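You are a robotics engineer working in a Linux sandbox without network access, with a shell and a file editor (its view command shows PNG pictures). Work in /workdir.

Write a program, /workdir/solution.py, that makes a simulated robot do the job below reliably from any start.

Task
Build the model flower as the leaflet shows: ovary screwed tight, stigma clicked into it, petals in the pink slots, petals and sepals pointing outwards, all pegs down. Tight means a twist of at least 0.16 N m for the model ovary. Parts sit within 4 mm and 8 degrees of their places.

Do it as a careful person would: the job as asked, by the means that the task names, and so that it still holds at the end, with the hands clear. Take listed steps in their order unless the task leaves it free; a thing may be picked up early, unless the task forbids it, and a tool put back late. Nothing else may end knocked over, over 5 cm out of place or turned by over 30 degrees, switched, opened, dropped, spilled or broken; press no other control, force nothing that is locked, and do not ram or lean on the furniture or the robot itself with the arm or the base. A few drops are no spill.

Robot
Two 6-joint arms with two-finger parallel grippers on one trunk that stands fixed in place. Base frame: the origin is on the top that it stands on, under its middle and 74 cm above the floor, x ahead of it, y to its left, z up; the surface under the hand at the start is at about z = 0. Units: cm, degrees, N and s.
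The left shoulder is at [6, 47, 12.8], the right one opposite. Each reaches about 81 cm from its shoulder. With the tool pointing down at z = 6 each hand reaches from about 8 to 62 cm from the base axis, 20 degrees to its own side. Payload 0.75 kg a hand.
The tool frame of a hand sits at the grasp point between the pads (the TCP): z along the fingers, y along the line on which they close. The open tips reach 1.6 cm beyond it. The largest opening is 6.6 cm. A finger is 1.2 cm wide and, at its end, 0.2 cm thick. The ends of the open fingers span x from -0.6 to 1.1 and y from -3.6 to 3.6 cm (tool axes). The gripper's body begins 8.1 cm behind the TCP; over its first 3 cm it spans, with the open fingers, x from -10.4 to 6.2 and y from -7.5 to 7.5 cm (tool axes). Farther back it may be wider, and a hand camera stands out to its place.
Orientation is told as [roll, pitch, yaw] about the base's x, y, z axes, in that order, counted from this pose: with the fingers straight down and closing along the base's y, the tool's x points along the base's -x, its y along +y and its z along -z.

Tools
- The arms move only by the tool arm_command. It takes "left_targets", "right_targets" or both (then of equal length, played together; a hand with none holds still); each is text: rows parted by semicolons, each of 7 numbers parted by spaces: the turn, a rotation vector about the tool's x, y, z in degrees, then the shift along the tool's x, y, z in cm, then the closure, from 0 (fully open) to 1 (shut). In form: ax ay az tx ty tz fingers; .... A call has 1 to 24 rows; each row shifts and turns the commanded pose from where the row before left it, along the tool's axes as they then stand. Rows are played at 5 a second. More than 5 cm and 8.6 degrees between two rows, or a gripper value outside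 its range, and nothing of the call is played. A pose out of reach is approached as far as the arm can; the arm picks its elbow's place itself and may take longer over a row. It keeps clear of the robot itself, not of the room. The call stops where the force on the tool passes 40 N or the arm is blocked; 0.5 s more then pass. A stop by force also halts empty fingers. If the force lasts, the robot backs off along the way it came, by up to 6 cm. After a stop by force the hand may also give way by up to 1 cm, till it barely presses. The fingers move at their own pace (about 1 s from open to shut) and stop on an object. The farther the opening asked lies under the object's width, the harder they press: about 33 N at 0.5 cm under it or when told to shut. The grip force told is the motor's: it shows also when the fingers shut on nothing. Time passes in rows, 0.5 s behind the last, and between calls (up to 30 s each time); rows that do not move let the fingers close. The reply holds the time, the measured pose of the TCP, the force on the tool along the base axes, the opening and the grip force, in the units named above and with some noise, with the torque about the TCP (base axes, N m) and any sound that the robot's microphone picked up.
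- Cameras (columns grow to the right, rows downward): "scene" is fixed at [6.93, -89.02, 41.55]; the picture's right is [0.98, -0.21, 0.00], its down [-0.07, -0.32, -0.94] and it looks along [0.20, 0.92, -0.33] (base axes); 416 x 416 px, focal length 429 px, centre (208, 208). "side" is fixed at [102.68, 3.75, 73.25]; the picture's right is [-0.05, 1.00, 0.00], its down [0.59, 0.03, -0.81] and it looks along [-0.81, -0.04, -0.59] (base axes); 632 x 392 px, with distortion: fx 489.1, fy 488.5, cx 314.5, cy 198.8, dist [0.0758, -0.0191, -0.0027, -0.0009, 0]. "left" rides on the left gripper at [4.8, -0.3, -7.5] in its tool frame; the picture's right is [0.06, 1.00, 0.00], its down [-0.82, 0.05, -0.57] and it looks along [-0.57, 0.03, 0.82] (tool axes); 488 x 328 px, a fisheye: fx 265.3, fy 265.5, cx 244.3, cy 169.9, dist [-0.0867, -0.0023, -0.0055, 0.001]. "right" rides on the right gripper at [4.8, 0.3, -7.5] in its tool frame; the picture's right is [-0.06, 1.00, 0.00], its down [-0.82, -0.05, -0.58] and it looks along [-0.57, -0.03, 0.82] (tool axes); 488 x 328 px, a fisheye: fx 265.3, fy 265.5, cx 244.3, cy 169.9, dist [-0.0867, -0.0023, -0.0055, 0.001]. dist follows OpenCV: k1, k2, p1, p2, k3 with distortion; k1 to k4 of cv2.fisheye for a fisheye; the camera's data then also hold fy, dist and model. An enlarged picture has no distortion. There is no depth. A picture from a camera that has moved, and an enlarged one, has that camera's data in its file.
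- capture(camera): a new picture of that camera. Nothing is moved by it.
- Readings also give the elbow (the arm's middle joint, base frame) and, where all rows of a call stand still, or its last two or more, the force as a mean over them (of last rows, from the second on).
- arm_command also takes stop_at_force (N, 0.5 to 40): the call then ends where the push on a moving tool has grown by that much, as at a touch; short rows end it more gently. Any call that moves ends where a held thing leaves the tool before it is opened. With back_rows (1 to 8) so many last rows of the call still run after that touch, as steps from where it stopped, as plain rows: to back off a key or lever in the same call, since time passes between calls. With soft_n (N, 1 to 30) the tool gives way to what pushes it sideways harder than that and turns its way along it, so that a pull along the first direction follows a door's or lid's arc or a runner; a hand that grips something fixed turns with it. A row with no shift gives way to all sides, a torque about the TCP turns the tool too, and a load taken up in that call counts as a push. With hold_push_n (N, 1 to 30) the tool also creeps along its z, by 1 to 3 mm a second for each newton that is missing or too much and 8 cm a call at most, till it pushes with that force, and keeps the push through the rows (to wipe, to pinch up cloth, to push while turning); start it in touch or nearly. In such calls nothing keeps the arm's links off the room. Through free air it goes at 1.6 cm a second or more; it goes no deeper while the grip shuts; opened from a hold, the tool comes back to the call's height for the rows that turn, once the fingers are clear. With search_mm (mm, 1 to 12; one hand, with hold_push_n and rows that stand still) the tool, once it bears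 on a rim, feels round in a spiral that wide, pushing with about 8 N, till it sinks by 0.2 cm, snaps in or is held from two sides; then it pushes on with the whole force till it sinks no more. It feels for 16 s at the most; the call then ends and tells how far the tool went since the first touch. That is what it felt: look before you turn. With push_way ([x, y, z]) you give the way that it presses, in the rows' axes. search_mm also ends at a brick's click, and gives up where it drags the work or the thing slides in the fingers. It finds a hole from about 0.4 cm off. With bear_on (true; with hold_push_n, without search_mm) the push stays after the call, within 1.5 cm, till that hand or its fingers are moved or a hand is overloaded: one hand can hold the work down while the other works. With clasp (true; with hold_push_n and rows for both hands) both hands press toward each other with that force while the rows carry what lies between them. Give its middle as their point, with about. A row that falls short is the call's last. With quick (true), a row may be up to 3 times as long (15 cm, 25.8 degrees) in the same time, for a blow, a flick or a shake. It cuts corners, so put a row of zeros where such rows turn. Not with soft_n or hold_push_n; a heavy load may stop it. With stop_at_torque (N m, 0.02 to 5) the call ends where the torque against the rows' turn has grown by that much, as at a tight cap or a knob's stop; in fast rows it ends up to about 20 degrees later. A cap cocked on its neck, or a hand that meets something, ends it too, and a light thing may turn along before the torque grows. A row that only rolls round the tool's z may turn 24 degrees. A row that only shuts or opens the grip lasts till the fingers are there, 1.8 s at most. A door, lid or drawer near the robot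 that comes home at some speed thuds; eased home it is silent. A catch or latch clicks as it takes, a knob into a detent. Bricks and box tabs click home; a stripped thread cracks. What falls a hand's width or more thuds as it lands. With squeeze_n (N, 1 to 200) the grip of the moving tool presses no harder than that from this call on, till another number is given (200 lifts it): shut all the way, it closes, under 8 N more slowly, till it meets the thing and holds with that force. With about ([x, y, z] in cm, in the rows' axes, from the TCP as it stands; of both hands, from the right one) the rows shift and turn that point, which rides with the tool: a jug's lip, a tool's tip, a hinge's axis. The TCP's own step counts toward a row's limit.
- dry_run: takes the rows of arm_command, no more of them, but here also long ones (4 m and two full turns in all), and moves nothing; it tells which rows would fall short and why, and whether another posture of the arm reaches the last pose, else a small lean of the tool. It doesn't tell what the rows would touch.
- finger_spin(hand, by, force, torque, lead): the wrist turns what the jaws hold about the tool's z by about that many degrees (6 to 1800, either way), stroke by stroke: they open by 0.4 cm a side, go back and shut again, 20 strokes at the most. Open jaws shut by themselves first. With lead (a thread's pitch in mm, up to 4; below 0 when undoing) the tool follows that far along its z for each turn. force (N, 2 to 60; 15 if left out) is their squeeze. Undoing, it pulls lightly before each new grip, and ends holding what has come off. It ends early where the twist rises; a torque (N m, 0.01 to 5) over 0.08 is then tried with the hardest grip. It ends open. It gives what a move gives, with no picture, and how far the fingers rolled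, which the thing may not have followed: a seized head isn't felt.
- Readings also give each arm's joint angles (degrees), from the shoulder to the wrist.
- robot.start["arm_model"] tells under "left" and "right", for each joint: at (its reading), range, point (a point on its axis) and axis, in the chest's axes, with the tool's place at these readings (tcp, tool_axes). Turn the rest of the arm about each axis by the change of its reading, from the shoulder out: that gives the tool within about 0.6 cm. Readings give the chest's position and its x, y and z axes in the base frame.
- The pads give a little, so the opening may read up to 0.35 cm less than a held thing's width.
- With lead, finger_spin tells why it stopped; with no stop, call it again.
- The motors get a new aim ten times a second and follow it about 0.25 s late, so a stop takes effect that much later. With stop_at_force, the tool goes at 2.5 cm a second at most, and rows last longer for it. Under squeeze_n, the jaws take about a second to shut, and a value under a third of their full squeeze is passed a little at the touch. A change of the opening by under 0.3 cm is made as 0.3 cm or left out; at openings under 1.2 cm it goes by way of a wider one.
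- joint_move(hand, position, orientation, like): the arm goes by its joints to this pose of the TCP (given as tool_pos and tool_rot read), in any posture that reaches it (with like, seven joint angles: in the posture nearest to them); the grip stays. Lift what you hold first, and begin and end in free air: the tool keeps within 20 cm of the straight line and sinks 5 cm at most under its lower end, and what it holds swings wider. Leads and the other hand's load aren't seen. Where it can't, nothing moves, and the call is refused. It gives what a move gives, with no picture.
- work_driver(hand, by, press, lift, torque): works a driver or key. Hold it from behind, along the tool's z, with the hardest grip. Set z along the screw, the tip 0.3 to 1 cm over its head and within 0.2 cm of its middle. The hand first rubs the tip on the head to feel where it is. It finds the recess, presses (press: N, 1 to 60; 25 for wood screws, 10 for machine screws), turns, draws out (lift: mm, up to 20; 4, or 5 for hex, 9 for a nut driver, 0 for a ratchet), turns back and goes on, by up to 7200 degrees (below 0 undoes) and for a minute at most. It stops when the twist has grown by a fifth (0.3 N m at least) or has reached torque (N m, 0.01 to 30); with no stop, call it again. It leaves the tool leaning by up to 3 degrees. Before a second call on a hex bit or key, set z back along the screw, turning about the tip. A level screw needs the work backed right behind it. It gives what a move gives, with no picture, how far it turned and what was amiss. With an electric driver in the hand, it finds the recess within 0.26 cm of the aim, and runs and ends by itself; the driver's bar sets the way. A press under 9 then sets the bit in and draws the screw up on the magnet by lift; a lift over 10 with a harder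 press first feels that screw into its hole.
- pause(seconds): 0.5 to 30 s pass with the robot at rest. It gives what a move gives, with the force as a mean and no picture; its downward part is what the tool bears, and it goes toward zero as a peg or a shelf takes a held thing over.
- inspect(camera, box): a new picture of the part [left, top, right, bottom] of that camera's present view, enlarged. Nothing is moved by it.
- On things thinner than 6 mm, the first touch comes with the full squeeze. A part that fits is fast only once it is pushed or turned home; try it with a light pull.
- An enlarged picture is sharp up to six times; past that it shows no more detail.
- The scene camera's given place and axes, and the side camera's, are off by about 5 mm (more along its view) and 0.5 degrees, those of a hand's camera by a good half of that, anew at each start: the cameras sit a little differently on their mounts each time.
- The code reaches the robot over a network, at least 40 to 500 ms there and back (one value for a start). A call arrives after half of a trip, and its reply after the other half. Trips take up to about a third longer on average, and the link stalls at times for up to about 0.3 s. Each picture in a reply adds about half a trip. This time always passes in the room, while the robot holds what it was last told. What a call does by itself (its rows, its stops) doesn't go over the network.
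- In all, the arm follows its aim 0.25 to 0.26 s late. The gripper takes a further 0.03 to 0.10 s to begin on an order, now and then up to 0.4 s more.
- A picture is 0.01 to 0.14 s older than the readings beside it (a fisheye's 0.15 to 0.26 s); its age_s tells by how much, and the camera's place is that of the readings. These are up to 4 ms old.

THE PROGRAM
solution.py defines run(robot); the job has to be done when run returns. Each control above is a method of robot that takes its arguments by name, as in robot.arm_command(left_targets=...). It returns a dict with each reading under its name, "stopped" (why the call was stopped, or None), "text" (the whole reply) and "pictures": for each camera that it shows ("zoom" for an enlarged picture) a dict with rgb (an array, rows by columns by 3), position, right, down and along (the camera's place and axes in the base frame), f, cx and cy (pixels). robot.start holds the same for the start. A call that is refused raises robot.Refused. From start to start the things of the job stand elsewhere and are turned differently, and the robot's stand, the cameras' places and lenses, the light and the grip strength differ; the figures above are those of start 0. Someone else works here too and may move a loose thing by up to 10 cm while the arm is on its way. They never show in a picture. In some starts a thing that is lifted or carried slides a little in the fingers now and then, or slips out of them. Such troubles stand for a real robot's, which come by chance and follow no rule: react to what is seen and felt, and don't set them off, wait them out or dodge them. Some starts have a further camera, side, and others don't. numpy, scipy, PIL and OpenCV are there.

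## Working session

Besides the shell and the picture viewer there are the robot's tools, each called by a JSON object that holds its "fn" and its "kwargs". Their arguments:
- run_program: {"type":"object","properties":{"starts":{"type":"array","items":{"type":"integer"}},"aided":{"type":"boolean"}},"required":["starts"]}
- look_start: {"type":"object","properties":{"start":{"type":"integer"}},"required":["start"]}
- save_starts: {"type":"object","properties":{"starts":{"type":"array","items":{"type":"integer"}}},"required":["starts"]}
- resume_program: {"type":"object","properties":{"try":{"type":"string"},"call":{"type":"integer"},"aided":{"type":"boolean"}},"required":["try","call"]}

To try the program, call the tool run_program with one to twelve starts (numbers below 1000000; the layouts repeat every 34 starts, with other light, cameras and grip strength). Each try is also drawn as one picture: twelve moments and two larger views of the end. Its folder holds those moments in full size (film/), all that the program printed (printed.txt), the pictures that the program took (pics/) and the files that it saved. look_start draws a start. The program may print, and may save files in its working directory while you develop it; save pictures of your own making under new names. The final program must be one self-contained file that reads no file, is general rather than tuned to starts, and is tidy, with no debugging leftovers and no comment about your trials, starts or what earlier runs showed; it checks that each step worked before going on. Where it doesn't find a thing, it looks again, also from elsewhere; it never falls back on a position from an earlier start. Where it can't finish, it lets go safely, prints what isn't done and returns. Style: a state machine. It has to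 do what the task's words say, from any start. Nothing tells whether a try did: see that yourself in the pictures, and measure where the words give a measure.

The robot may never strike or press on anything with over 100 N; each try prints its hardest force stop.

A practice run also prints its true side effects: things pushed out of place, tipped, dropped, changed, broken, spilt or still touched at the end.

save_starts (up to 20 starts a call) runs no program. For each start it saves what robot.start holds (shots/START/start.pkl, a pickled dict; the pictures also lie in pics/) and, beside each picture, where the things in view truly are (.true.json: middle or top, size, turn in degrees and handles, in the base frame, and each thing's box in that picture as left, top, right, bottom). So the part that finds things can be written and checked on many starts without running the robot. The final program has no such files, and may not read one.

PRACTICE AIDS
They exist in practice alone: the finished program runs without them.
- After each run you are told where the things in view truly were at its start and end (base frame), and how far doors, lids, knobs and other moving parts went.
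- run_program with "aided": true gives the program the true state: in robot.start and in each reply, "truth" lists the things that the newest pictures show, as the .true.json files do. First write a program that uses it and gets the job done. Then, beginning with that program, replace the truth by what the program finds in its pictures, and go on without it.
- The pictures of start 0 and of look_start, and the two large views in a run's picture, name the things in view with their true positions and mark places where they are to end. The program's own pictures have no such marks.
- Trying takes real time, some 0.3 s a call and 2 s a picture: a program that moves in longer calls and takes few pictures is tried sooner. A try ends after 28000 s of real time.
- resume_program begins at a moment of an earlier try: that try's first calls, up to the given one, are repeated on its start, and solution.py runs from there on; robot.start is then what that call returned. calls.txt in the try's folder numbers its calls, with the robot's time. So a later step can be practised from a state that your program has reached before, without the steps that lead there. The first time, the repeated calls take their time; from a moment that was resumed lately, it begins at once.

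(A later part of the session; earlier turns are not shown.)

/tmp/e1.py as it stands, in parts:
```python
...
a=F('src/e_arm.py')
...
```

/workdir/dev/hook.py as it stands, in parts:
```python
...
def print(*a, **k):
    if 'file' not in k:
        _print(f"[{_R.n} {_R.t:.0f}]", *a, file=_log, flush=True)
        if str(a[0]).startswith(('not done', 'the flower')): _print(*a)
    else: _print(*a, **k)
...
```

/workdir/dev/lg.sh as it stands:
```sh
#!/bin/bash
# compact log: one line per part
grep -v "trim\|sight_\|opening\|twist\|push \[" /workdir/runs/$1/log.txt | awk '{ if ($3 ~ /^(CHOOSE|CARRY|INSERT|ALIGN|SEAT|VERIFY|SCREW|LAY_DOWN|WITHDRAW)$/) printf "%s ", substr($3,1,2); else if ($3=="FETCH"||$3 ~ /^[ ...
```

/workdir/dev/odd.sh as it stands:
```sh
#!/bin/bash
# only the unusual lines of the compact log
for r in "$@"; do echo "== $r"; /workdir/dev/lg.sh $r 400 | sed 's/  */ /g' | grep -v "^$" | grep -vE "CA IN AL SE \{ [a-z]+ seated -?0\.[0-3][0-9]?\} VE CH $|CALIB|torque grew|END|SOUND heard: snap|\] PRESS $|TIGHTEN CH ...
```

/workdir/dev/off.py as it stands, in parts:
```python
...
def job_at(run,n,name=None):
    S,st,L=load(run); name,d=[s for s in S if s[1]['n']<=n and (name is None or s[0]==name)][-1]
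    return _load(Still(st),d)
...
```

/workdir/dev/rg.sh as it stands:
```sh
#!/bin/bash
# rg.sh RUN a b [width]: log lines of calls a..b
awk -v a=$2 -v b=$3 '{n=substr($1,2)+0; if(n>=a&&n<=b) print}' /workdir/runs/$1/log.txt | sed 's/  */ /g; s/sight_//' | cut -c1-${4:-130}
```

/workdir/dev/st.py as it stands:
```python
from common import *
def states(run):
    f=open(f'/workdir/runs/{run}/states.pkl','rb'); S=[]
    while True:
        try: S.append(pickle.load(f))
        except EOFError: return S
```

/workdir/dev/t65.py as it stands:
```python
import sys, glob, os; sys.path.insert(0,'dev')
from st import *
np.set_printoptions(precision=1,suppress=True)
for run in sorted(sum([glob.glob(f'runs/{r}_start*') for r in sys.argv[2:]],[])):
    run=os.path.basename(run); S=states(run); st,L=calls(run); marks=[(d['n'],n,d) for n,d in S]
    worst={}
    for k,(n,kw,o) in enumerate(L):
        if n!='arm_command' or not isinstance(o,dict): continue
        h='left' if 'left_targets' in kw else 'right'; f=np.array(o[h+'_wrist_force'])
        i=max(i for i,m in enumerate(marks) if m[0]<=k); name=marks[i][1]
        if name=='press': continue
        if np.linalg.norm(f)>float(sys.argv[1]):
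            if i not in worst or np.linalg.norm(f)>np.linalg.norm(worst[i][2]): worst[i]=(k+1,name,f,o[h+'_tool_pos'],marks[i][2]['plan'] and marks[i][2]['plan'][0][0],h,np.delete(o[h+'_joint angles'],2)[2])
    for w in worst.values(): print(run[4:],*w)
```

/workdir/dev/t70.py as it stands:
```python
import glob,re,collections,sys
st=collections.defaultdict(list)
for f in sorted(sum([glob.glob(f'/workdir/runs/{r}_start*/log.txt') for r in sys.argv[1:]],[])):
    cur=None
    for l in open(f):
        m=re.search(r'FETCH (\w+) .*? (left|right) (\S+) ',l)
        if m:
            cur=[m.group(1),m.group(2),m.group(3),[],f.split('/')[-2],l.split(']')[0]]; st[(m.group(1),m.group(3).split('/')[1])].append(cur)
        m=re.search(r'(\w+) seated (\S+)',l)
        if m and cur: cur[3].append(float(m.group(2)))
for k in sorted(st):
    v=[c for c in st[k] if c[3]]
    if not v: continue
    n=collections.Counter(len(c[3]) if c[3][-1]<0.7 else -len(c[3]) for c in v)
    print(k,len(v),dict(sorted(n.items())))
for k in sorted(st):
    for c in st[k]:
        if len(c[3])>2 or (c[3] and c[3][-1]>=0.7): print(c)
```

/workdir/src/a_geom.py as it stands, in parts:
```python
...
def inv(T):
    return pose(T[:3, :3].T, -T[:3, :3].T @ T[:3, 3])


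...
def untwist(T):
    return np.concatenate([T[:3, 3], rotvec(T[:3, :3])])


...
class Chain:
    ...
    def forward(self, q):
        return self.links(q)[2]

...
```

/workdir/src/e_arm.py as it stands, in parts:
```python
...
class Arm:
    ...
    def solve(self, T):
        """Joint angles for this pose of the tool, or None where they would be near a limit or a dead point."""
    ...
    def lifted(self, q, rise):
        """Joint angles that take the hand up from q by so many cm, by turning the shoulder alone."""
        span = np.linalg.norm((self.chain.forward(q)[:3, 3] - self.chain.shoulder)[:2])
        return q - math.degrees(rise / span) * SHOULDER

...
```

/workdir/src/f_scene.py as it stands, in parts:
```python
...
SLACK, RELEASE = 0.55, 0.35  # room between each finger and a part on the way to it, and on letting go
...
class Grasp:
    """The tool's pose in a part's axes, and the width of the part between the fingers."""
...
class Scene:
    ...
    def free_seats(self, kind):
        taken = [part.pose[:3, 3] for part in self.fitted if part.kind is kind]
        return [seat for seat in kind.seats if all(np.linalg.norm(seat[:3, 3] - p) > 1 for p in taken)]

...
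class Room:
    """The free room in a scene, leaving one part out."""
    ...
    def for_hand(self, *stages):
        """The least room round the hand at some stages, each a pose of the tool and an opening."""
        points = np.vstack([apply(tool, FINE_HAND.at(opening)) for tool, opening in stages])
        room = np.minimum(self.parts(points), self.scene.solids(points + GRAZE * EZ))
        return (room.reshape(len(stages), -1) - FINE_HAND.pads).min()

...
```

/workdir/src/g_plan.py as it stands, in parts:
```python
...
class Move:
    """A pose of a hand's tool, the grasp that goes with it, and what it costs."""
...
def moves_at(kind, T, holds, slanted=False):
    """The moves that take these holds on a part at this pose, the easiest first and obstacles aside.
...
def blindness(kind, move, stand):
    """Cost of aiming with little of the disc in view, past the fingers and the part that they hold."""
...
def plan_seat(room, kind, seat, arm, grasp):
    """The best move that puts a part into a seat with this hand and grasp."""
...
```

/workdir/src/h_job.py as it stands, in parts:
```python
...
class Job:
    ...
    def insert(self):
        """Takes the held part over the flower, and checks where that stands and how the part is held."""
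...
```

```bash
cd /workdir; grep -l FAULT runs/041_start*/log.txt; for s in 185 204 206 213 219 220 222 227 228 235 236 237; do echo "$s snap=$(grep -c -i 'snap' runs/041_start$s/log.txt) thud=$(grep -c thud runs/041_start$s/log.txt) crack=$(grep -c -i crack runs/041_start$s/log.txt) twist=$(grep ' twist ' runs/041_start$s/log.txt | awk '{print $4}' | tail -4 | tr '\n' ' ') lost=$(grep -c 'lost a' runs/041_start$s/log.txt) stop=$(grep -c interrupted runs/041_start$s/log.txt)"; done; python3 dev/t70.py 041 | tail -12; dev/odd.sh 041_start204 041_start236 041_start237 | cut -c1-230
```

```text
185 snap=1 thud=0 crack=0 twist=0.2 0.26 0.28 0.29  lost=0 stop=0
204 snap=1 thud=0 crack=0 twist=0.21 0.24 0.23 0.21  lost=0 stop=0
206 snap=1 thud=0 crack=0 twist=0.16 0.23 0.25 0.25  lost=0 stop=0
213 snap=1 thud=0 crack=0 twist=0.23 0.28 0.2 0.27  lost=0 stop=0
219 snap=1 thud=0 crack=0 twist=0.23 0.24 0.26 0.24  lost=0 stop=0
220 snap=1 thud=0 crack=0 twist=0.26 0.29 0.28 0.25  lost=0 stop=0
222 snap=1 thud=0 crack=0 twist=0.16 0.1 0.12 0.24  lost=0 stop=0
227 snap=1 thud=0 crack=0 twist=0.2 0.2 0.21 0.22  lost=0 stop=0
228 snap=1 thud=0 crack=0 twist=0.23 0.26 0.27 0.28  lost=0 stop=0
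235 snap=1 thud=0 crack=0 twist=0.23 0.25 0.28 0.28  lost=0 stop=0
236 snap=1 thud=0 crack=0 twist=0.16 0.22 0.18 0.25  lost=0 stop=0
237 snap=1 thud=0 crack=0 twist=0.25 0.26 0.21 0.24  lost=0 stop=0
('sepal', '30') 1 {1: 1}
('sepal', '40') 1 {2: 1}
('sepal', '60') 1 {1: 1}
('stamen', '0') 30 {1: 30}
('stamen', '10') 17 {1: 17}
('stamen', '20') 7 {1: 7}
('stamen', '30') 1 {1: 1}
('stamen', '50') 5 {1: 5}
('stigma', '0') 1 {1: 1}
('stigma', '10') 1 {1: 1}
('stigma', '50') 10 {1: 10}
['petal', 'left', '0/40', [1.13, 1.4, 1.17, 1.42, 0.22], '041_start236', '[224 377']
== 041_start204
[30 58] SURVEY { cpu 20.17} { missing {} boards 2 leaflet True} CH 
[51 105] FETCH ovary [38.9 16. 4. ] [ 1. 0. -0.] left 0/60 2.54 CA IN AL SE { ovary seated 0.45} VE CH SC SC SC SC 
[273 561] FETCH petal [36.1 38.9 1.4] [-0.3 -0.1 1. ] left 0/20 4.58 RELAY CA LA CH 
[308 632] FETCH petal [38.3 27.4 2.8] [-0.1 -0. 1. ] left -180/10 4.81 RELAY CA LA CH 
[346 709] FETCH stigma [ 13.5 -33. 0.9] [1. 0. 0.] right 0/105 9.4 RELAY CA LA CH 
[384 784] PRESS { push 0.8 [ 0.07 -0.07 7.29] 1.12} { push 9.8 [ 0.11 -0.04 7.27] 1.09} { push 9.1 [ 0.11 -0.03 7.27] 1.09} { push 9.7 [ 0.11 -0.03 7.26] 1.09} { push 15.8 [0.13 0.01 7.25] 1.09} { push 16.5 [0.11 0.02 7.23] 1.09} 
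[510 1020] INSPECT { fitted ({'sepal': 5, 'petal': 5, 'stamen': 5, 'ovary': 1, 'stigma': 1}) loose []} CH 
[521 1043] FINISH { the flower is built} { fitted ({'sepal': 5, 'petal': 5, 'stamen': 5, 'ovary': 1, 'stigma': 1}) loose []} 
== 041_start236
[30 47] SURVEY { cpu 22.38} { missing {} boards 2 leaflet True} CH 
[51 85] FETCH ovary [44.2 9.8 2.5] [1. 0. 0.3] left 0/50 1.53 CA IN AL SE { ovary seated 0.43} VE CH SC SC SC SC 
[224 377] FETCH petal [38.9 35.3 1.5] [-0.3 0. 1. ] left 0/40 6.17 CA IN AL SE { petal seated 1.13} WI IN AL SE { petal seated 1.4} WI IN AL SE { petal seated 1.17} WI IN AL SE { petal seated 1.42} WI IN AL SE { petal seated 0.22}
[593 816] PRESS { push 0.9 [-0.15 -0.03 7.36] 1.1} { push 5.6 [-0.16 -0.04 7.35] 1.1} { push 0.5 [-0.17 -0.05 7.35] 1.1} { push 2.5 [-0.17 -0.06 7.35] 1.1} { push 5.6 [-0.17 -0.06 7.34] 1.1} { push 9.3 [-0.17 -0.06 7.34] 1.1} { pu
[717 996] INSPECT { fitted ({'sepal': 5, 'petal': 5, 'stamen': 5, 'ovary': 1, 'stigma': 1}) loose []} CH 
[728 1015] FINISH { the flower is built} { fitted ({'sepal': 5, 'petal': 5, 'stamen': 5, 'ovary': 1, 'stigma': 1}) loose []} 
== 041_start237
[30 46] SURVEY { cpu 23.38} { missing {} boards 2 leaflet True} CH 
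[51 84] FETCH ovary [44.4 21.7 4.1] [ 1. 0. -0.] left 0/90 6.87 RELAY CA LA CH 
[66 127] FETCH ovary [12.4 7.8 1.8] [ 1. -0. 0.] left 0/50 1.86 CA IN AL SE { ovary seated 0.38} VE CH SC SC SC SC 
[200 346] FETCH sepal [ 27.2 -24. 2. ] [-0. -0.1 1. ] right 90/40 1.83 CA IN AL SE { sepal seated 1.32} WI IN AL SE { sepal seated 0.02} VE CH 
[367 581] FETCH stigma [ 13.8 -32.1 0.8] [1. 0. 0.] right 0/105 8.31 RELAY CA LA CH 
[403 640] PRESS { push 1.4 [-0.01 -0. 7.5 ] 0.99} { push 1.7 [-0.03 0.03 7.49] 0.99} { push 4.0 [-0.04 0.04 7.48] 0.99} { push 4.0 [-0.04 0.05 7.49] 0.99} { push 7.4 [-0.06 0.05 7.48] 0.99} { push 10.6 [-0.07 0.06 7.48] 0.99} { pu
[422 665] FETCH stamen [ 42.7 -18.6 4.8] [-0. 0. 1.] right 0/30 5.94 CA IN AL SE { stamen seated 0.04} VE 
[446 700] INSPECT { fitted ({'sepal': 5, 'petal': 5, 'ovary': 1, 'stigma': 1, 'stamen': 1}) loose [('stamen', ([ 42.5, -13.6, 4.8])), ('stamen', ([ 43. , -33.7, 4.8])), ('stamen', ([ 42.8, -23.7, 4.8])), ('stamen', ([ 43. , -28.8,
[458 720] FETCH stamen [ 43. -28.8 4.8] [-0. -0. 1.] right 0/30 3.56 CA IN 
[467 736] GIVE_BACK LA CH 
[493 778] FETCH stamen [ 43. -33.7 4.8] [-0. -0. 1.] right 0/30 3.63 CA IN 
[503 792] GIVE_BACK LA CH 
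[508 804] FETCH stamen [ 42.8 -23.7 4.8] [ 0. -0. 1.] right 0/30 3.65 CA IN 
[517 818] GIVE_BACK LA CH 
[522 832] FETCH stamen [ 43.5 -33.3 6.2] [0. 0. 1.] right 0/50 6.11 
[524 835] SURVEY { missing {} boards 2 leaflet True} CH 
[581 920] FETCH stamen [ 31.9 -40.3 0.6] [ 1. -0. 0.] right 0/90 11.81 RELAY CA LA CH 
[626 995] INSPECT { fitted ({'sepal': 5, 'petal': 5, 'stamen': 5, 'ovary': 1, 'stigma': 1}) loose []} CH 
[637 1013] FINISH { the flower is built} { fitted ({'sepal': 5, 'petal': 5, 'stamen': 5, 'ovary': 1, 'stigma': 1}) loose []} 
```

```bash
cd /workdir/dev && python3 t65.py 28 041 | cut -c1-200 | head -30
```

```text
(no output)
```

```bash
cd /workdir && dev/rg.sh 041_start237 422 470 170 | grep -v trim | head -60; echo ....; dev/rg.sh 041_start237 493 526 170 | grep -v trim | head -50
```

```text
[422 665] CHOOSE
[422 665] FETCH stamen [ 42.7 -18.6 4.8] [-0. 0. 1.] right 0/30 5.94 
[425 671] part pic 99 q 1.00 t 1.00 seen 0.92 n1 [ 0.58 0.12 -0.09 -0.75 -1.2 0.6 ]
[431 680] opening 1.13
[431 680] CARRY
[432 680] held True pic 100 q 0.97 t 0.97 seen 0.85 n1 [-0.02 -0.03 0.06 0.22 -0.01 -0. ]
[432 680] INSERT
[434 685] held True pic 101 q 0.98 t 0.97 seen 0.83 n1 [-0.01 -0. 0.02 -0.02 0.11 0. ]
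[434 685] stand True pic 101 q 0.79 t 0.79 seen 0.10 n1 [ 0.04 0.04 0.1 0.12 -0.04 -0.11]
[434 685] ALIGN
[436 688] held False pic 102 q 0.83 t 0.35 seen 0.27 n31 [-0.14 -0. 0.29 -0.1 0.91 0.17]
[436 688] stand True pic 102 q 0.73 t 0.73 seen 0.18 n1 [-0.12 -0.09 0.05 0.11 0.12 0.07]
[440 692] SEAT
[443 697] stamen seated 0.04
[445 700] VERIFY
[446 700] stand True pic 103 q 0.89 t 0.89 seen 0.41 n1 [ 0. 0.01 0.09 -0.41 -0.02 -0.03]
[446 700] fitted stamen None pic 103 q 0.80 t 0.00 seen 0.13 n1 [-0.01 0.01 -0.01 -0.22 -0.75 -0.28]
[446 700] INSPECT
[450 707] stand True pic 104 q 0.90 t 0.90 seen 0.41 n1 [-0.13 -0.09 -0.04 0.17 0.23 -0.08]
[452 710] stand True pic 105 q 0.84 t 0.84 seen 0.45 n1 [ 0.12 0.03 -0.1 0.06 -0.02 -0.04]
[454 713] stand True pic 106 q 0.96 t 0.96 seen 0.45 n1 [-0.1 -0.01 0.07 -0.01 -0.43 0.26]
[456 718] stand True pic 107 q 0.86 t 0.86 seen 0.47 n1 [ 0.12 0.01 0.01 -0.06 -0.04 -0.26]
[458 720] stand True pic 108 q 0.83 t 0.83 seen 0.40 n1 [ 0.02 -0.02 -0.15 -0.19 0.15 0.3 ]
[458 720] fitted ovary True pic 108 q 0.92 t 0.92 seen 0.85 n1 [-0.03 0.04 0.16 0.24 -0.09 0.13]
[458 720] fitted sepal True pic 108 q 0.92 t 0.92 seen 0.87 n1 [ 0.1 -0.02 0.11 -0.99 2.98 0.24]
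[458 720] fitted sepal True pic 108 q 0.93 t 0.93 seen 0.85 n1 [ 0.1 -0.01 0.07 0.6 2.28 -0.12]
[458 720] fitted sepal True pic 108 q 0.93 t 0.93 seen 0.87 n1 [ 0.09 -0.02 0.05 -0.13 2.22 -0.02]
[458 720] fitted sepal True pic 108 q 0.84 t 0.84 seen 0.76 n1 [ 0.08 -0.04 0.06 -1.43 2.09 0.2 ]
[458 720] fitted sepal True pic 108 q 0.97 t 0.97 seen 0.81 n1 [ 0.11 0.02 0.08 0.31 2.91 -0.08]
[458 720] fitted petal True pic 108 q 0.84 t 0.84 seen 0.63 n1 [ 0.01 0.01 0.07 -0.24 2.21 0.08]
[458 720] fitted petal True pic 108 q 0.92 t 0.92 seen 0.63 n1 [0.01 0.01 0.14 0.63 3.96 0.14]
[458 720] fitted petal True pic 108 q 0.87 t 0.87 seen 0.57 n1 [ 0.03 -0.02 0.16 -0.32 3.57 0.1 ]
[458 720] fitted petal True pic 108 q 0.83 t 0.83 seen 0.63 n1 [ 0.01 -0.04 0.11 -1.19 2.92 0.08]
[458 720] fitted petal True pic 108 q 0.86 t 0.86 seen 0.59 n1 [ 0.03 0.07 0.06 1.14 2.28 -0.31]
[458 720] fitted stigma True pic 108 q 0.88 t 0.73 seen 0.96 n1 [-0.03 0.01 0.18 -0.44 -0.4 1.97]
[458 720] fitted stamen True pic 108 q 0.91 t 0.83 seen 0.94 n1 [-0.01 0.02 -0.04 -0.41 0.26 -1.95]
[458 720] fitted Counter({'sepal': 5, 'petal': 5, 'ovary': 1, 'stigma': 1, 'stamen': 1}) loose [('stamen', array([ 42.5, -13.6, 4.8])), ('stamen', array([ 43. , -33.7, 4.
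[458 720] CHOOSE
[458 720] FETCH stamen [ 43. -28.8 4.8] [-0. -0. 1.] right 0/30 3.56 
[461 728] part pic 109 q 1.00 t 1.00 seen 0.92 n1 [ 0.35 0.33 -0.15 0.68 -0.8 0.78]
[466 736] opening 1.15
[466 736] CARRY
[467 736] held True pic 110 q 0.99 t 0.99 seen 0.87 n1 [ 0.05 -0.03 -0.02 -0.07 0.7 0.3 ]
[467 736] INSERT
[467 736] GIVE_BACK
[467 736] LAY_DOWN
....
[493 778] stand True pic 115 q 0.87 t 0.87 seen 0.39 n1 [ 0. 0. 0.02 -0.07 0.02 0.04]
[493 778] fitted stamen True pic 115 q 0.93 t 0.93 seen 0.94 n1 [-0.04 -0.01 0.03 1.03 1.17 0.52]
[493 778] CHOOSE
[493 778] FETCH stamen [ 43. -33.7 4.8] [-0. -0. 1.] right 0/30 3.63 
[495 782] part pic 116 q 0.98 t 0.97 seen 0.92 n1 [ 0.38 0.36 -0.18 1.02 -1.08 1.82]
[502 792] opening 1.13
[502 792] CARRY
[503 792] held True pic 117 q 0.99 t 0.99 seen 0.88 n1 [ 0.2 -0.03 0.09 -0.45 1.44 0.35]
[503 792] INSERT
[503 792] GIVE_BACK
[503 792] LAY_DOWN
[508 804] CHOOSE
[508 804] FETCH stamen [ 42.8 -23.7 4.8] [ 0. -0. 1.] right 0/30 3.65 
[510 809] part pic 118 q 0.95 t 0.75 seen 0.53 n1 [ 0.54 0.42 -0.15 0.91 -0.28 2.49]
[516 818] opening 1.13
[516 818] CARRY
[517 818] held True pic 119 q 0.98 t 0.98 seen 0.89 n1 [ 0.1 -0.03 0.01 -0.04 0.03 0.19]
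[517 818] INSERT
[517 818] GIVE_BACK
[517 818] LAY_DOWN
[522 832] CHOOSE
[522 832] FETCH stamen [ 43.5 -33.3 6.2] [0. 0. 1.] right 0/50 6.11 
[524 835] part pic 120 q 0.19 t 0.19 seen 0.59 n10 [ 3.83 3.96 6.42 41.77 -92.79 33.39]
[524 835] opening 4.54
[524 835] SURVEY
```

```bash
cd /workdir && dev/lg.sh 041_start236 210 | head -34; sed -n 1,259p src/g_plan.py | sed -n 60,259p
```

```text
[0 0] CALIBRATE {  cal [35.29 -7.77 11.2 0. 0. 29.89] [-0.87 -0.27 -0.23 2.7 -1.46 -0.77] [-0.76 -0.18 0.31 0.13 -0.78 -4.77]} 
[30 47] SURVEY {  cpu 22.38} {  missing {} boards 2 leaflet True} CH 
[51 85] FETCH ovary [44.2  9.8  2.5] [1.  0.  0.3] left 0/50 1.53  CA IN AL SE {  ovary seated 0.43} VE CH SC SC SC SC 
[99 206] STOPPED stopped in row 7 (right hand): the torque grew by the amount asked; the commanded pose is now the measured one 
[99 206] TIGHTEN CH 
[119 230] FETCH sepal [ 13.3 -33.4   0.8] [-0.3  0.   0.9] right -180/20 3.35  CA IN AL SE {  sepal seated 0.02} VE CH 
[139 260] FETCH sepal [ 22.4 -24.7   2. ] [0.1 0.  1. ] right 0/0 0.01  CA IN AL SE {  sepal seated 0.08} VE CH 
[158 286] FETCH sepal [ 26.4 -41.7   2. ] [-0.   0.1  1. ] right 0/0 0.05  CA IN AL SE {  sepal seated 0.05} VE CH 
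[182 319] FETCH sepal [ 26.4 -31.7   2. ] [-0.1  0.1  1. ] right 0/0 0.02  CA IN AL SE {  sepal seated 0.04} VE CH 
[201 345] FETCH sepal [ 26.5 -46.7   2.1] [-0. -0.  1.] right 0/0 0.03  CA IN AL SE {  sepal seated 0.09} VE CH 
[224 377] FETCH petal [38.9 35.3  1.5] [-0.3  0.   1. ] left 0/40 6.17  CA IN AL SE {  petal seated 1.13} WI IN AL SE {  petal seated 1.4} WI IN AL SE {  petal seated 1.17} WI IN AL SE {  petal seated 1.42} WI 
[403 576] FETCH petal [30.4 11.6  2.7] [-0.1 -0.   1. ] right 0/30 0.8  CA IN AL SE {  petal seated 0.22} VE CH 
[426 612] FETCH petal [25.1 28.1  2.8] [-0.1  0.   1. ] left 0/30 3.64  CA IN AL SE {  petal seated 0.03} VE CH 
[473 670] FETCH petal [27.8 19.9  2.8] [-0. -0.  1.] left -180/20 1.42  CA IN AL SE {  petal seated 0.09} VE CH 
[521 723] FETCH petal [38.2 23.2  2.7] [-0.1 -0.   1. ] left 0/10 0.17  CA IN AL SE {  petal seated 0.11} VE CH 
[570 781] FETCH stigma [ 35.4 -36.8   3.7] [-0.  0.  1.] right 0/0 0.0  CA IN AL SE {  stigma seated 0.28} VE CH 
[593 816] PRESS {  push 0.9 [-0.15 -0.03 7.36] 1.1} {  push 5.6 [-0.16 -0.04 7.35] 1.1} {  push 0.5 [-0.17 -0.05 7.35] 1.1} {  push 2.5 [-0.17 -0.06 7.35] 1.1} {  push 5.6 [-0.17 -0.06 7.34] 1.1} {  push 9.3 [-
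[606 832] SOUND heard: snap {  push 12.4 [-0.21 0.01 7.21] 1.06} CH 
[609 837] FETCH stamen [ 42.1 -26.8   4.8] [0. 0. 1.] right 0/0 0.02  CA IN AL SE {  stamen seated 0.01} VE CH 
[631 872] FETCH stamen [ 42.1 -31.9   4.8] [0. 0. 1.] right 0/0 0.2  CA IN AL SE {  stamen seated 0.24} VE CH 
[658 907] FETCH stamen [ 41.9 -41.8   4.8] [ 0. -0.  1.] right 0/0 0.02  CA IN AL SE {  stamen seated 0.11} VE CH 
[678 938] FETCH stamen [ 42.  -46.8   4.8] [0. 0. 1.] right 0/0 0.02  CA IN AL SE {  stamen seated -0.03} VE CH 
[698 967] FETCH stamen [ 42.  -36.8   4.8] [0. 0. 1.] right 0/0 0.02  CA IN AL SE {  stamen seated 0.03} VE CH 
[717 996] INSPECT {  fitted Counter({'sepal': 5, 'petal': 5, 'stamen': 5, 'ovary': 1, 'stigma': 1}) loose []} CH 
[728 1015] FINISH {  the flower is built} {  fitted Counter({'sepal': 5, 'petal': 5, 'stamen': 5, 'ovary': 1, 'stigma': 1}) loose []} 
[729 1021] END 
    for move in moves[:30]:
        if move.cost >= best.cost - 0.1:
            break
        best = min(best, move.plus(hindrance(move)), key=by_cost)
    return best


def plan_reach(room, moves):
    """The best of some moves that take a part from the table or lay it there."""
    def hindrance(move):
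        tool, grasp = move.tool, move.grasp
        if move.arm.solve(tool @ STANDOFF) is None or move.arm.solve(shift(3 * EZ) @ tool) is None:
            return NEVER
        stages = (tool, grasp.width + 2 * SLACK), (shift(1.5 * EZ) @ tool, grasp.width), (tool @ STANDOFF, grasp.wide)
        hand = np.vstack([apply(T, FINE_HAND.at(opening)) for T, opening in stages])
        from_base = np.linalg.norm((hand - move.arm.chain.shoulder)[:, :2], axis=1)
        intrusion = np.minimum(12.4 - from_base, 10.3 - hand[:, 2]).max()  # the arm keeps well clear of its own base
        return tightness(room.for_hand(*stages), -0.3) + 10 * max(0, intrusion)

    return cheapest(moves, hindrance)


def off_table(tool, opening):
    """This pose of the tool, raised as far as it takes to keep the fingertips from pressing on the table."""
    return shift(max(0, 0.1 - apply(tool, FINE_HAND.at(opening))[:, 2].min()) * EZ) @ tool


def blindness(kind, move, stand):
    """Cost of aiming with little of the disc in view, past the fingers and the part that they hold."""
    grasp, mount = move.grasp, move.arm.mount
    body = np.vstack([apply(inv(grasp.tool), kind.cloud), FINE_HAND.at(grasp.width)])
    marks = apply(inv(shift(2 * EZ) @ move.tool @ mount) @ stand, MARKS.vertices[::3])
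    clear = cKDTree(unit(apply(inv(mount), body)), balanced_tree=False).query(unit(marks))[0] > 0.06
    share = np.mean(clear & (np.abs(marks[:, :2]).max(1) < 0.7 * marks[:, 2]))
    return NEVER if share < 0.04 else max(0, 0.15 / share - 0.7)


def plan_seat(room, kind, seat, arm, grasp):
    """The best move that puts a part into a seat with this hand and grasp."""
    place, camera = room.scene.stand @ seat, grasp.tool @ arm.mount
    sight = apply(inv(camera), kind.foot)
    if angle_between(grasp.tool[:3, 2], -EZ) > 62 or abs(sight[1]) > 0.62 * sight[2]:
        return Move()
    end_on = max(0, 16 - angle_between(camera[:3, 3] - kind.foot, EZ)) / 6

    def hindrance(move):
        way = [arm.chain.forward(arm.lifted(arm.solve(move.tool), rise)) for rise in (0, 1.4, 2.8)]
        ray = np.linspace(place[:3, 3], apply(way[-1], arm.mount[:3, 3]), 24)[2:]
        stages = (move.tool, grasp.width + RELEASE), *((tool, grasp.width) for tool in way)
        return (1.5 * (room.parts(ray).min() < 0.45) + blindness(kind, move, room.scene.stand)
                + tightness(room.for_hand(*stages)))

    return cheapest(moves_at(kind, place, [Move(end_on ** 2, arm, grasp)]), hindrance)


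def plan_stroke(arms, centre):
    """An arm and its joint angles, 3 degrees apart, along a long clockwise turn round a point, with the least lean."""
    for lean, arm in itertools.product((0, 10, 16, 22, 28, 34), arms):
        runs = [[]]
        for yaw in range(720, 0, -3):
            q = arm.solve(pose(rot_z(yaw) @ rot_y(-lean) @ FINGERS_DOWN, centre) @ shift(-PAD[2] * EZ))
            if q is None or runs[-1] and np.abs(q - runs[-1][-1]).max() > 20:
                runs.append([])
            if q is not None:
                runs[-1].append(q)
        path = max(runs, key=len)[1:-1]
        if len(path) > 28:
            return arm, path
    raise Stopped("out of reach")


def lying(kind, R, place=(0, 0, 0)):
    """The pose of a part that lies on the table at this place, turned in this way."""
    cloud = kind.cloud @ R.T
    return kind.tidy(pose(R, place - cloud.mean(0) * [1, 1, 0] - cloud[:, 2].min() * EZ))


def on_bare_table(kind, T, grasp):
    """Cost of a grasp on a part that lies at this pose with nothing near it."""
    costs = [NEVER]
    for tool in (T @ spin @ grasp.tool for spin in kind.spins[::12]):
        if tool[2, 2] < -0.55 and abs(tool[2, 1]) < 0.5:
            heights = apply(tool, FINE_HAND.at(grasp.width + 2 * SLACK))[:, 2] + GRAZE
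            costs.append((angle_between(tool[:3, 2], -EZ) / 55) ** 2 + tightness((heights - FINE_HAND.pads).min()))
    return min(costs)


def free_places(room, radius):
    """Free places on the table, well apart from each other; roomy ones and those between the arms come first."""
    places = grid(np.arange(8, 47, 2.0), np.arange(-32, 33, 2.0), [0.0]).reshape(-1, 3)
    ring = np.array([r * heading(angle) + 3 * EZ for r in (radius / 2, radius) for angle in range(0, 360, 30)])
    places = places[room.around((places[:, None] + ring).reshape(-1, 3), 3).reshape(len(places), -1).min(1) > 2.4]
    chosen = []
    for place in places[np.argsort(0.3 * np.abs(places[:, 1]) - room.around(places + 11 * EZ, 9))]:
        if all(np.linalg.norm(place - other) > 6.5 for other in chosen):
            chosen.append(place)
    return chosen[:10]


class Plan:
    """Which part to take by which move, and where to: into a seat, or to a spot on the table."""

    def __init__(self, cost=NEVER, part=None, pick=None, seat=None, spot=None):
        self.cost, self.part, self.pick, self.seat, self.spot = cost, part, pick, seat, spot
        self.place = None  # the part's pose in its seat, with the turn that suits the hand
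        self.approaches = self.misses = 0


class Planner:
    """Chooses the next thing to do with the loose parts of one kind."""

    def __init__(self, scene, kind):
        self.scene, self.kind, self.room = scene, kind, Room(scene)
        self.seats, self.known = scene.free_seats(kind), {}
        self.holds = [Move(grasp.cost, arm, grasp) for arm in scene.arms for grasp in kind.grasps]

    def seat_costs(self, hold):
        key = hold.arm, hold.grasp
            self.known[key] = [plan_seat(self.room, self.kind, seat, *key).cost for seat in self.seats]

    def picks(self, part):
        """The ways to take a part, the best first."""
        room = Room(self.scene, part)
        lifts = np.vstack([apply(shift(rise * EZ) @ part.pose, self.kind.coarse) for rise in (1, 2, 3.5)])
        burden = 3 * (room.parts(lifts).min() < 0.25)
        found = [plan_reach(room, moves_at(self.kind, part.pose, [hold.plus(burden + part.bad_luck(hold))], True))
                 for hold in self.holds]
        return sorted((move for move in found if move.cost < NEVER), key=by_cost)

    def choose(self):
        """Pairs the parts with the seats. Hard seats and parts on or near the stand come first, as the flower grows."""
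        picks = {part: self.picks(part) for part in self.scene.loose if part.kind is self.kind}
        picks = {part: options for part, options in picks.items() if options and part.centre[2] > DISC_LEVEL} or picks
        plans = [[min((Plan(pick.cost + self.seat_costs(pick)[k], part, pick, seat) for pick in options),
                      key=by_cost, default=Plan()) for k, seat in enumerate(self.seats)]
                 for part, options in picks.items()]
        costs = np.array([[plan.cost for plan in row] for row in plans])
        pairs = [plans[i][k] for i, k in zip(*linear_sum_assignment(np.minimum(costs, 9 + costs / NEVER)))]
        easy = [plan for plan in pairs if plan.cost < 7]
        if easy:
            return max(easy, key=lambda plan: plan.cost - 1.3 * plan.pick.cost
                       + max(0, 24 - np.linalg.norm((plan.part.centre - self.scene.stand[:3, 3])[:2])))
        prospects = self.prospects()
        best = min(pairs + [self.relay(part, options[:16], prospects) for part, options in picks.items()], key=by_cost)
        if best.cost > TOPPLE:
            best = min(best, *(self.topple(part, options[:8]) for part, options in picks.items()), key=by_cost)
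        return best if best.cost < NEVER else None

    def prospects(self):
        """For each rest of a part, the holds that can take it from there, at the cost of all that then remains."""
        kind, holds = self.kind, self.holds
        rests = [lying(kind, R) for R in Looks.turns(kind.rests[:5], [0])]
        ease = np.array([[on_bare_table(kind, T, hold.grasp) for hold in holds] for T in rests])
        remaining = seating = np.array([min(self.seat_costs(hold)) for hold in holds])
        for _ in range(3):
            from_rest = (ease + remaining + [hold.cost for hold in holds]).min(1, keepdims=True)
            remaining = np.minimum(seating, RELAY + (ease + from_rest).min(0))
        return [sorted((hold.plus(later) for hold, now, later in zip(holds, row, remaining) if now + later < NEVER),
                       key=by_cost)[:14] for row in ease]

    def relay(self, part, picks, prospects):
        """The best way to lay a part down so that it is nearer to being fitted."""
        kind, room = self.kind, Room(self.scene, part)
        places, options = free_places(room, kind.shape.radius), []
        for up, onward in zip(kind.rests, prospects):
            rest, onward = lying(kind, Looks.turns([up], [0])[0]), [hold.plus(part.bad_luck(hold)) for hold in onward]
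            holds = [pick for pick in picks if on_bare_table(kind, rest, pick.grasp) < NEVER]
            for R in Looks.turns([up], [0] if kind.is_round and abs(up[2]) > 0.9 else range(0, 360, 30)):
                for spot in (lying(kind, R, place) for place in places):
                    lay = moves_at(kind, spot, holds[:6])
                    take = moves_at(kind, spot, onward) if lay else []
                    if take:
                        options.append((lay[0].cost + take[0].cost, spot, lay, take))
        best = Plan()
        for least, spot, lay, take in sorted(options, key=lambda option: option[0])[:60]:
            if RELAY + least >= best.cost - 0.3:
                break
            move = plan_reach(room, lay)
            if move.cost < NEVER:
                pick = next(pick for pick in picks if (pick.arm, pick.grasp) == (move.arm, move.grasp))
                cost = RELAY + move.cost + plan_reach(room, take).cost
                best = min(best, Plan(cost, part, pick, spot=spot), key=by_cost)
        return best

    def topple(self, part, picks):
        """The best way to stand a part on the table so tilted that it falls toward its handiest rest when let go."""
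        kind, room = self.kind, Room(self.scene, part)
        places, rests = free_places(room, kind.shape.radius + 2)[:4], Looks.turns(kind.rests[:1], range(0, 360, 45))
        options = []
        for pick, lean, rest in itertools.product(picks, (62, 54, 44, 34), rests):
            fingers = rest @ pick.grasp.tool[:3, 2]
            tilt = max(0, angle_between(fingers, -EZ) - lean)
            for place in places:
                spot = lying(kind, rot(tilt * unit(np.cross(fingers, -EZ))) @ rest, place + 0.3 * EZ)
                options += [(move.plus(TOPPLE + tilt / 10), pick, spot) for move in moves_at(kind, spot, [pick])[:1]]
        options = sorted(options, key=lambda option: option[0].cost)[:60]
        return min((Plan(plan_reach(room, [move]).cost, part, pick, spot=spot) for move, pick, spot in options),
                   key=by_cost, default=Plan())
```

```bash
cd /workdir && sed -n 1,60p src/g_plan.py; cat > dev/t73.py <<'E'
import sys; sys.path.insert(0,'/workdir/dev')
from off import *
run='041_start237'
for n in (467,503,517):
    j=job_at(run,n,'insert'); a=j.arm; k=j.plan.part.kind; room=Room(j.scene)
    print(n,'stand',j.scene.stand[:3,3].round(1),'held err',untwist(j.held@j.plan.pick.grasp.tool).round(2))
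    for name,g in (('plan',j.plan.pick.grasp),('real',Grasp(inv(j.held),j.plan.pick.grasp.width))):
        print(' ',name,[round(plan_seat(room,k,s,a,g).cost,2) for s in j.scene.free_seats(k)])
        place=j.scene.stand@j.plan.seat
        for m in moves_at(k,place,[Move(0,a,g)])[:6]:
            q=a.solve(m.tool); way=[a.chain.forward(a.lifted(q,r)) for r in (0,1.4,2.8)]
            print('     ',round(m.cost,2),q.round(0),'blind',round(blindness(k,m,j.scene.stand),2),'room',round(room.for_hand((m.tool,g.width+RELEASE),*((t,g.width) for t in way)),2))
E
cd dev; python3 t73.py
```

```text
# ---------------------------------------------------------------- planning

NEVER, TOPPLE, RELAY = 1e3, 15.0, 4.0  # costs
STANDOFF = shift([0, 0, -5.0])
# Rolls of the hand round a part that lies loose, and their costs; the part rolls into line as the fingers shut.
ROLLS = [(shift(PAD) @ turn([angle, 0, 0]) @ shift(-PAD), (angle != 0) + (angle / 10) ** 2)
         for angle in (0, 8, -8, 16, -16, 24, -24)]
HAND_CORNERS = np.array([box_rings(x0, x1, -y, y, z0, z1) for x0, x1, y, z0, z1 in HAND_BOXES]).reshape(-1, 3)


class Move:
    """A pose of a hand's tool, the grasp that goes with it, and what it costs."""

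    def __init__(self, cost=NEVER, arm=None, grasp=None, tool=None):
        self.cost, self.arm, self.grasp, self.tool = cost, arm, grasp, tool

    def plus(self, cost):
        return Move(self.cost + cost, self.arm, self.grasp, self.tool)


def by_cost(option):
    return option.cost


def strain(arm, T):
    """Cost of holding the tool at a pose, by its slant and by the arm's posture."""
    if T[2, 2] > -0.42 or abs(T[2, 1]) > 0.8 or (HAND_CORNERS @ T[2, :3]).min() + T[2, 3] < 0.9:
        return NEVER
    q = arm.solve(T)
    if q is None:
        return NEVER
    excess = np.array([angle_between(T[:3, 2], -EZ), 46 - arm.bend(q), q[2] - 148, abs(q[3]) - 50, 32 - q[4],
                       abs(q[5]) - 150])
    return ((np.maximum(excess, 0) / (55, 11, 10, 50, 14, 30)) ** 2).sum()


def tightness(room, least=0.1):
    """Cost of working with this much room."""
    return NEVER if room < least else 3 * (max(0, 0.7 - room) / 0.6) ** 2 + 6 * (room < 0.1)


def moves_at(kind, T, holds, slanted=False):
    """The moves that take these holds on a part at this pose, the easiest first and obstacles aside.

    With slanted, a part that lies may also be taken from a little to its side.
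    """
    spins = kind.spins if slanted or abs(T[2, 2]) > 0.9 else kind.spins[::12]
    rolls = ROLLS if slanted and T[2, 2] < 0.97 and not kind.is_round else ROLLS[:1]
    moves = [Move(hold.cost + cost, hold.arm, hold.grasp, T @ spin @ hold.grasp.tool @ roll)
             for hold in holds for spin in spins for roll, cost in rolls]
    moves = [move.plus(strain(move.arm, move.tool) + slanted * 2 * move.tool[2, 1] ** 2) for move in moves]
    return sorted((move for move in moves if move.cost < NEVER), key=by_cost)


def cheapest(moves, hindrance):
    """The best of some sorted moves; their hindrance is slow to reckon and is left out where it can't matter."""
    best = Move()
    for move in moves[:30]:
467 stand [34.9  6.3 11. ] held err [-0.02 -0.04 -0.12 -0.07  0.53  0.3 ]
  plan [np.float64(3.09), np.float64(0.3), np.float64(0.3), np.float64(0.3)]
      0.3 [ 58.  36.  48.   5.  66. -10.] blind 0.07 room -0.03
      0.3 [60. 36. 48. -5. 66.  9.] blind 0.02 room -0.09
      0.35 [ 63.  39.  44. -14.  70.  28.] blind 0.21 room -0.06
      0.36 [ 55.  39.  43.  14.  71. -29.] blind 0 room 0.13
      1.94 [ 66.  45.  32. -21.  81.  43.] blind 0.98 room -0.05
      2.13 [ 52.  46.  31.  21.  81. -44.] blind 0 room 0.36
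  real [1000.0, 1000.0, 1000.0, 1000.0]
      0.31 [ 58.  36.  49.   5.  64. -11.] blind 0.07 room -0.06
      0.31 [61. 36. 49. -5. 64.  9.] blind 0.02 room -0.02
      0.32 [ 55.  39.  45.  14.  70. -29.] blind 0 room 0.06
      0.33 [ 63.  39.  45. -14.  69.  28.] blind 0.31 room -0.05
      1.68 [ 66.  45.  33. -21.  80.  43.] blind 0.98 room -0.04
      1.68 [ 52.  45.  33.  21.  80. -44.] blind 0 room 0.33
503 stand [34.8  6.4 11.2] held err [ 0.07 -0.04  0.08 -0.45  0.78  0.35]
  plan [np.float64(3.17), np.float64(0.29), np.float64(0.29)]
      0.29 [ 58.  37.  47.   5.  67. -10.] blind 0.07 room -0.03
      0.29 [61. 37. 47. -5. 67. 10.] blind 0.02 room -0.09
      0.42 [ 63.  40.  42. -14.  72.  28.] blind 0.21 room -0.06
      0.42 [ 55.  40.  42.  14.  72. -28.] blind 0 room 0.13
      2.48 [ 66.  46.  30. -21.  82.  43.] blind 0.98 room -0.05
      2.53 [ 53.  46.  30.  20.  82. -43.] blind 0 room 0.36
  real [1000.0, 1000.0, 1000.0]
      0.31 [ 58.  36.  49.   4.  65. -10.] blind 0.07 room -0.06
      0.31 [61. 36. 48. -6. 65. 10.] blind 0.07 room -0.09
      0.34 [ 55.  39.  44.  13.  70. -28.] blind 0 room 0.07
      0.39 [ 64.  39.  43. -15.  71.  28.] blind 0.42 room -0.05
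      1.79 [ 53.  45.  33.  21.  80. -44.] blind 0 room 0.3
      2.42 [ 66.  46.  30. -22.  82.  43.] blind 0.98 room -0.04
517 stand [34.8  6.4 11.2] held err [ 0.1  -0.03 -0.12 -0.04  0.56  0.19]
  plan [np.float64(3.17), np.float64(0.29), np.float64(0.29)]
      0.29 [ 58.  37.  47.   5.  67. -10.] blind 0.07 room -0.03
      0.29 [61. 37. 47. -5. 67. 10.] blind 0.02 room -0.09
      0.42 [ 63.  40.  42. -14.  72.  28.] blind 0.21 room -0.06
      0.42 [ 55.  40.  42.  14.  72. -28.] blind 0 room 0.13
      2.48 [ 66.  46.  30. -21.  82.  43.] blind 0.98 room -0.05
      2.53 [ 53.  46.  30.  20.  82. -43.] blind 0 room 0.36
  real [1000.0, 1000.0, 1000.0]
      0.3 [ 58.  37.  48.   5.  66. -10.] blind 0.07 room -0.02
      0.3 [61. 37. 48. -5. 66. 10.] blind 0.07 room -0.07
      0.39 [ 55.  39.  43.  14.  71. -28.] blind 0 room 0.0
      0.4 [ 64.  39.  43. -14.  71.  28.] blind 0.42 room -0.1
      2.23 [ 53.  46.  31.  21.  81. -43.] blind 0 room 0.31
      2.36 [ 66.  46.  30. -21.  81.  43.] blind 0.98 room 0.01
```

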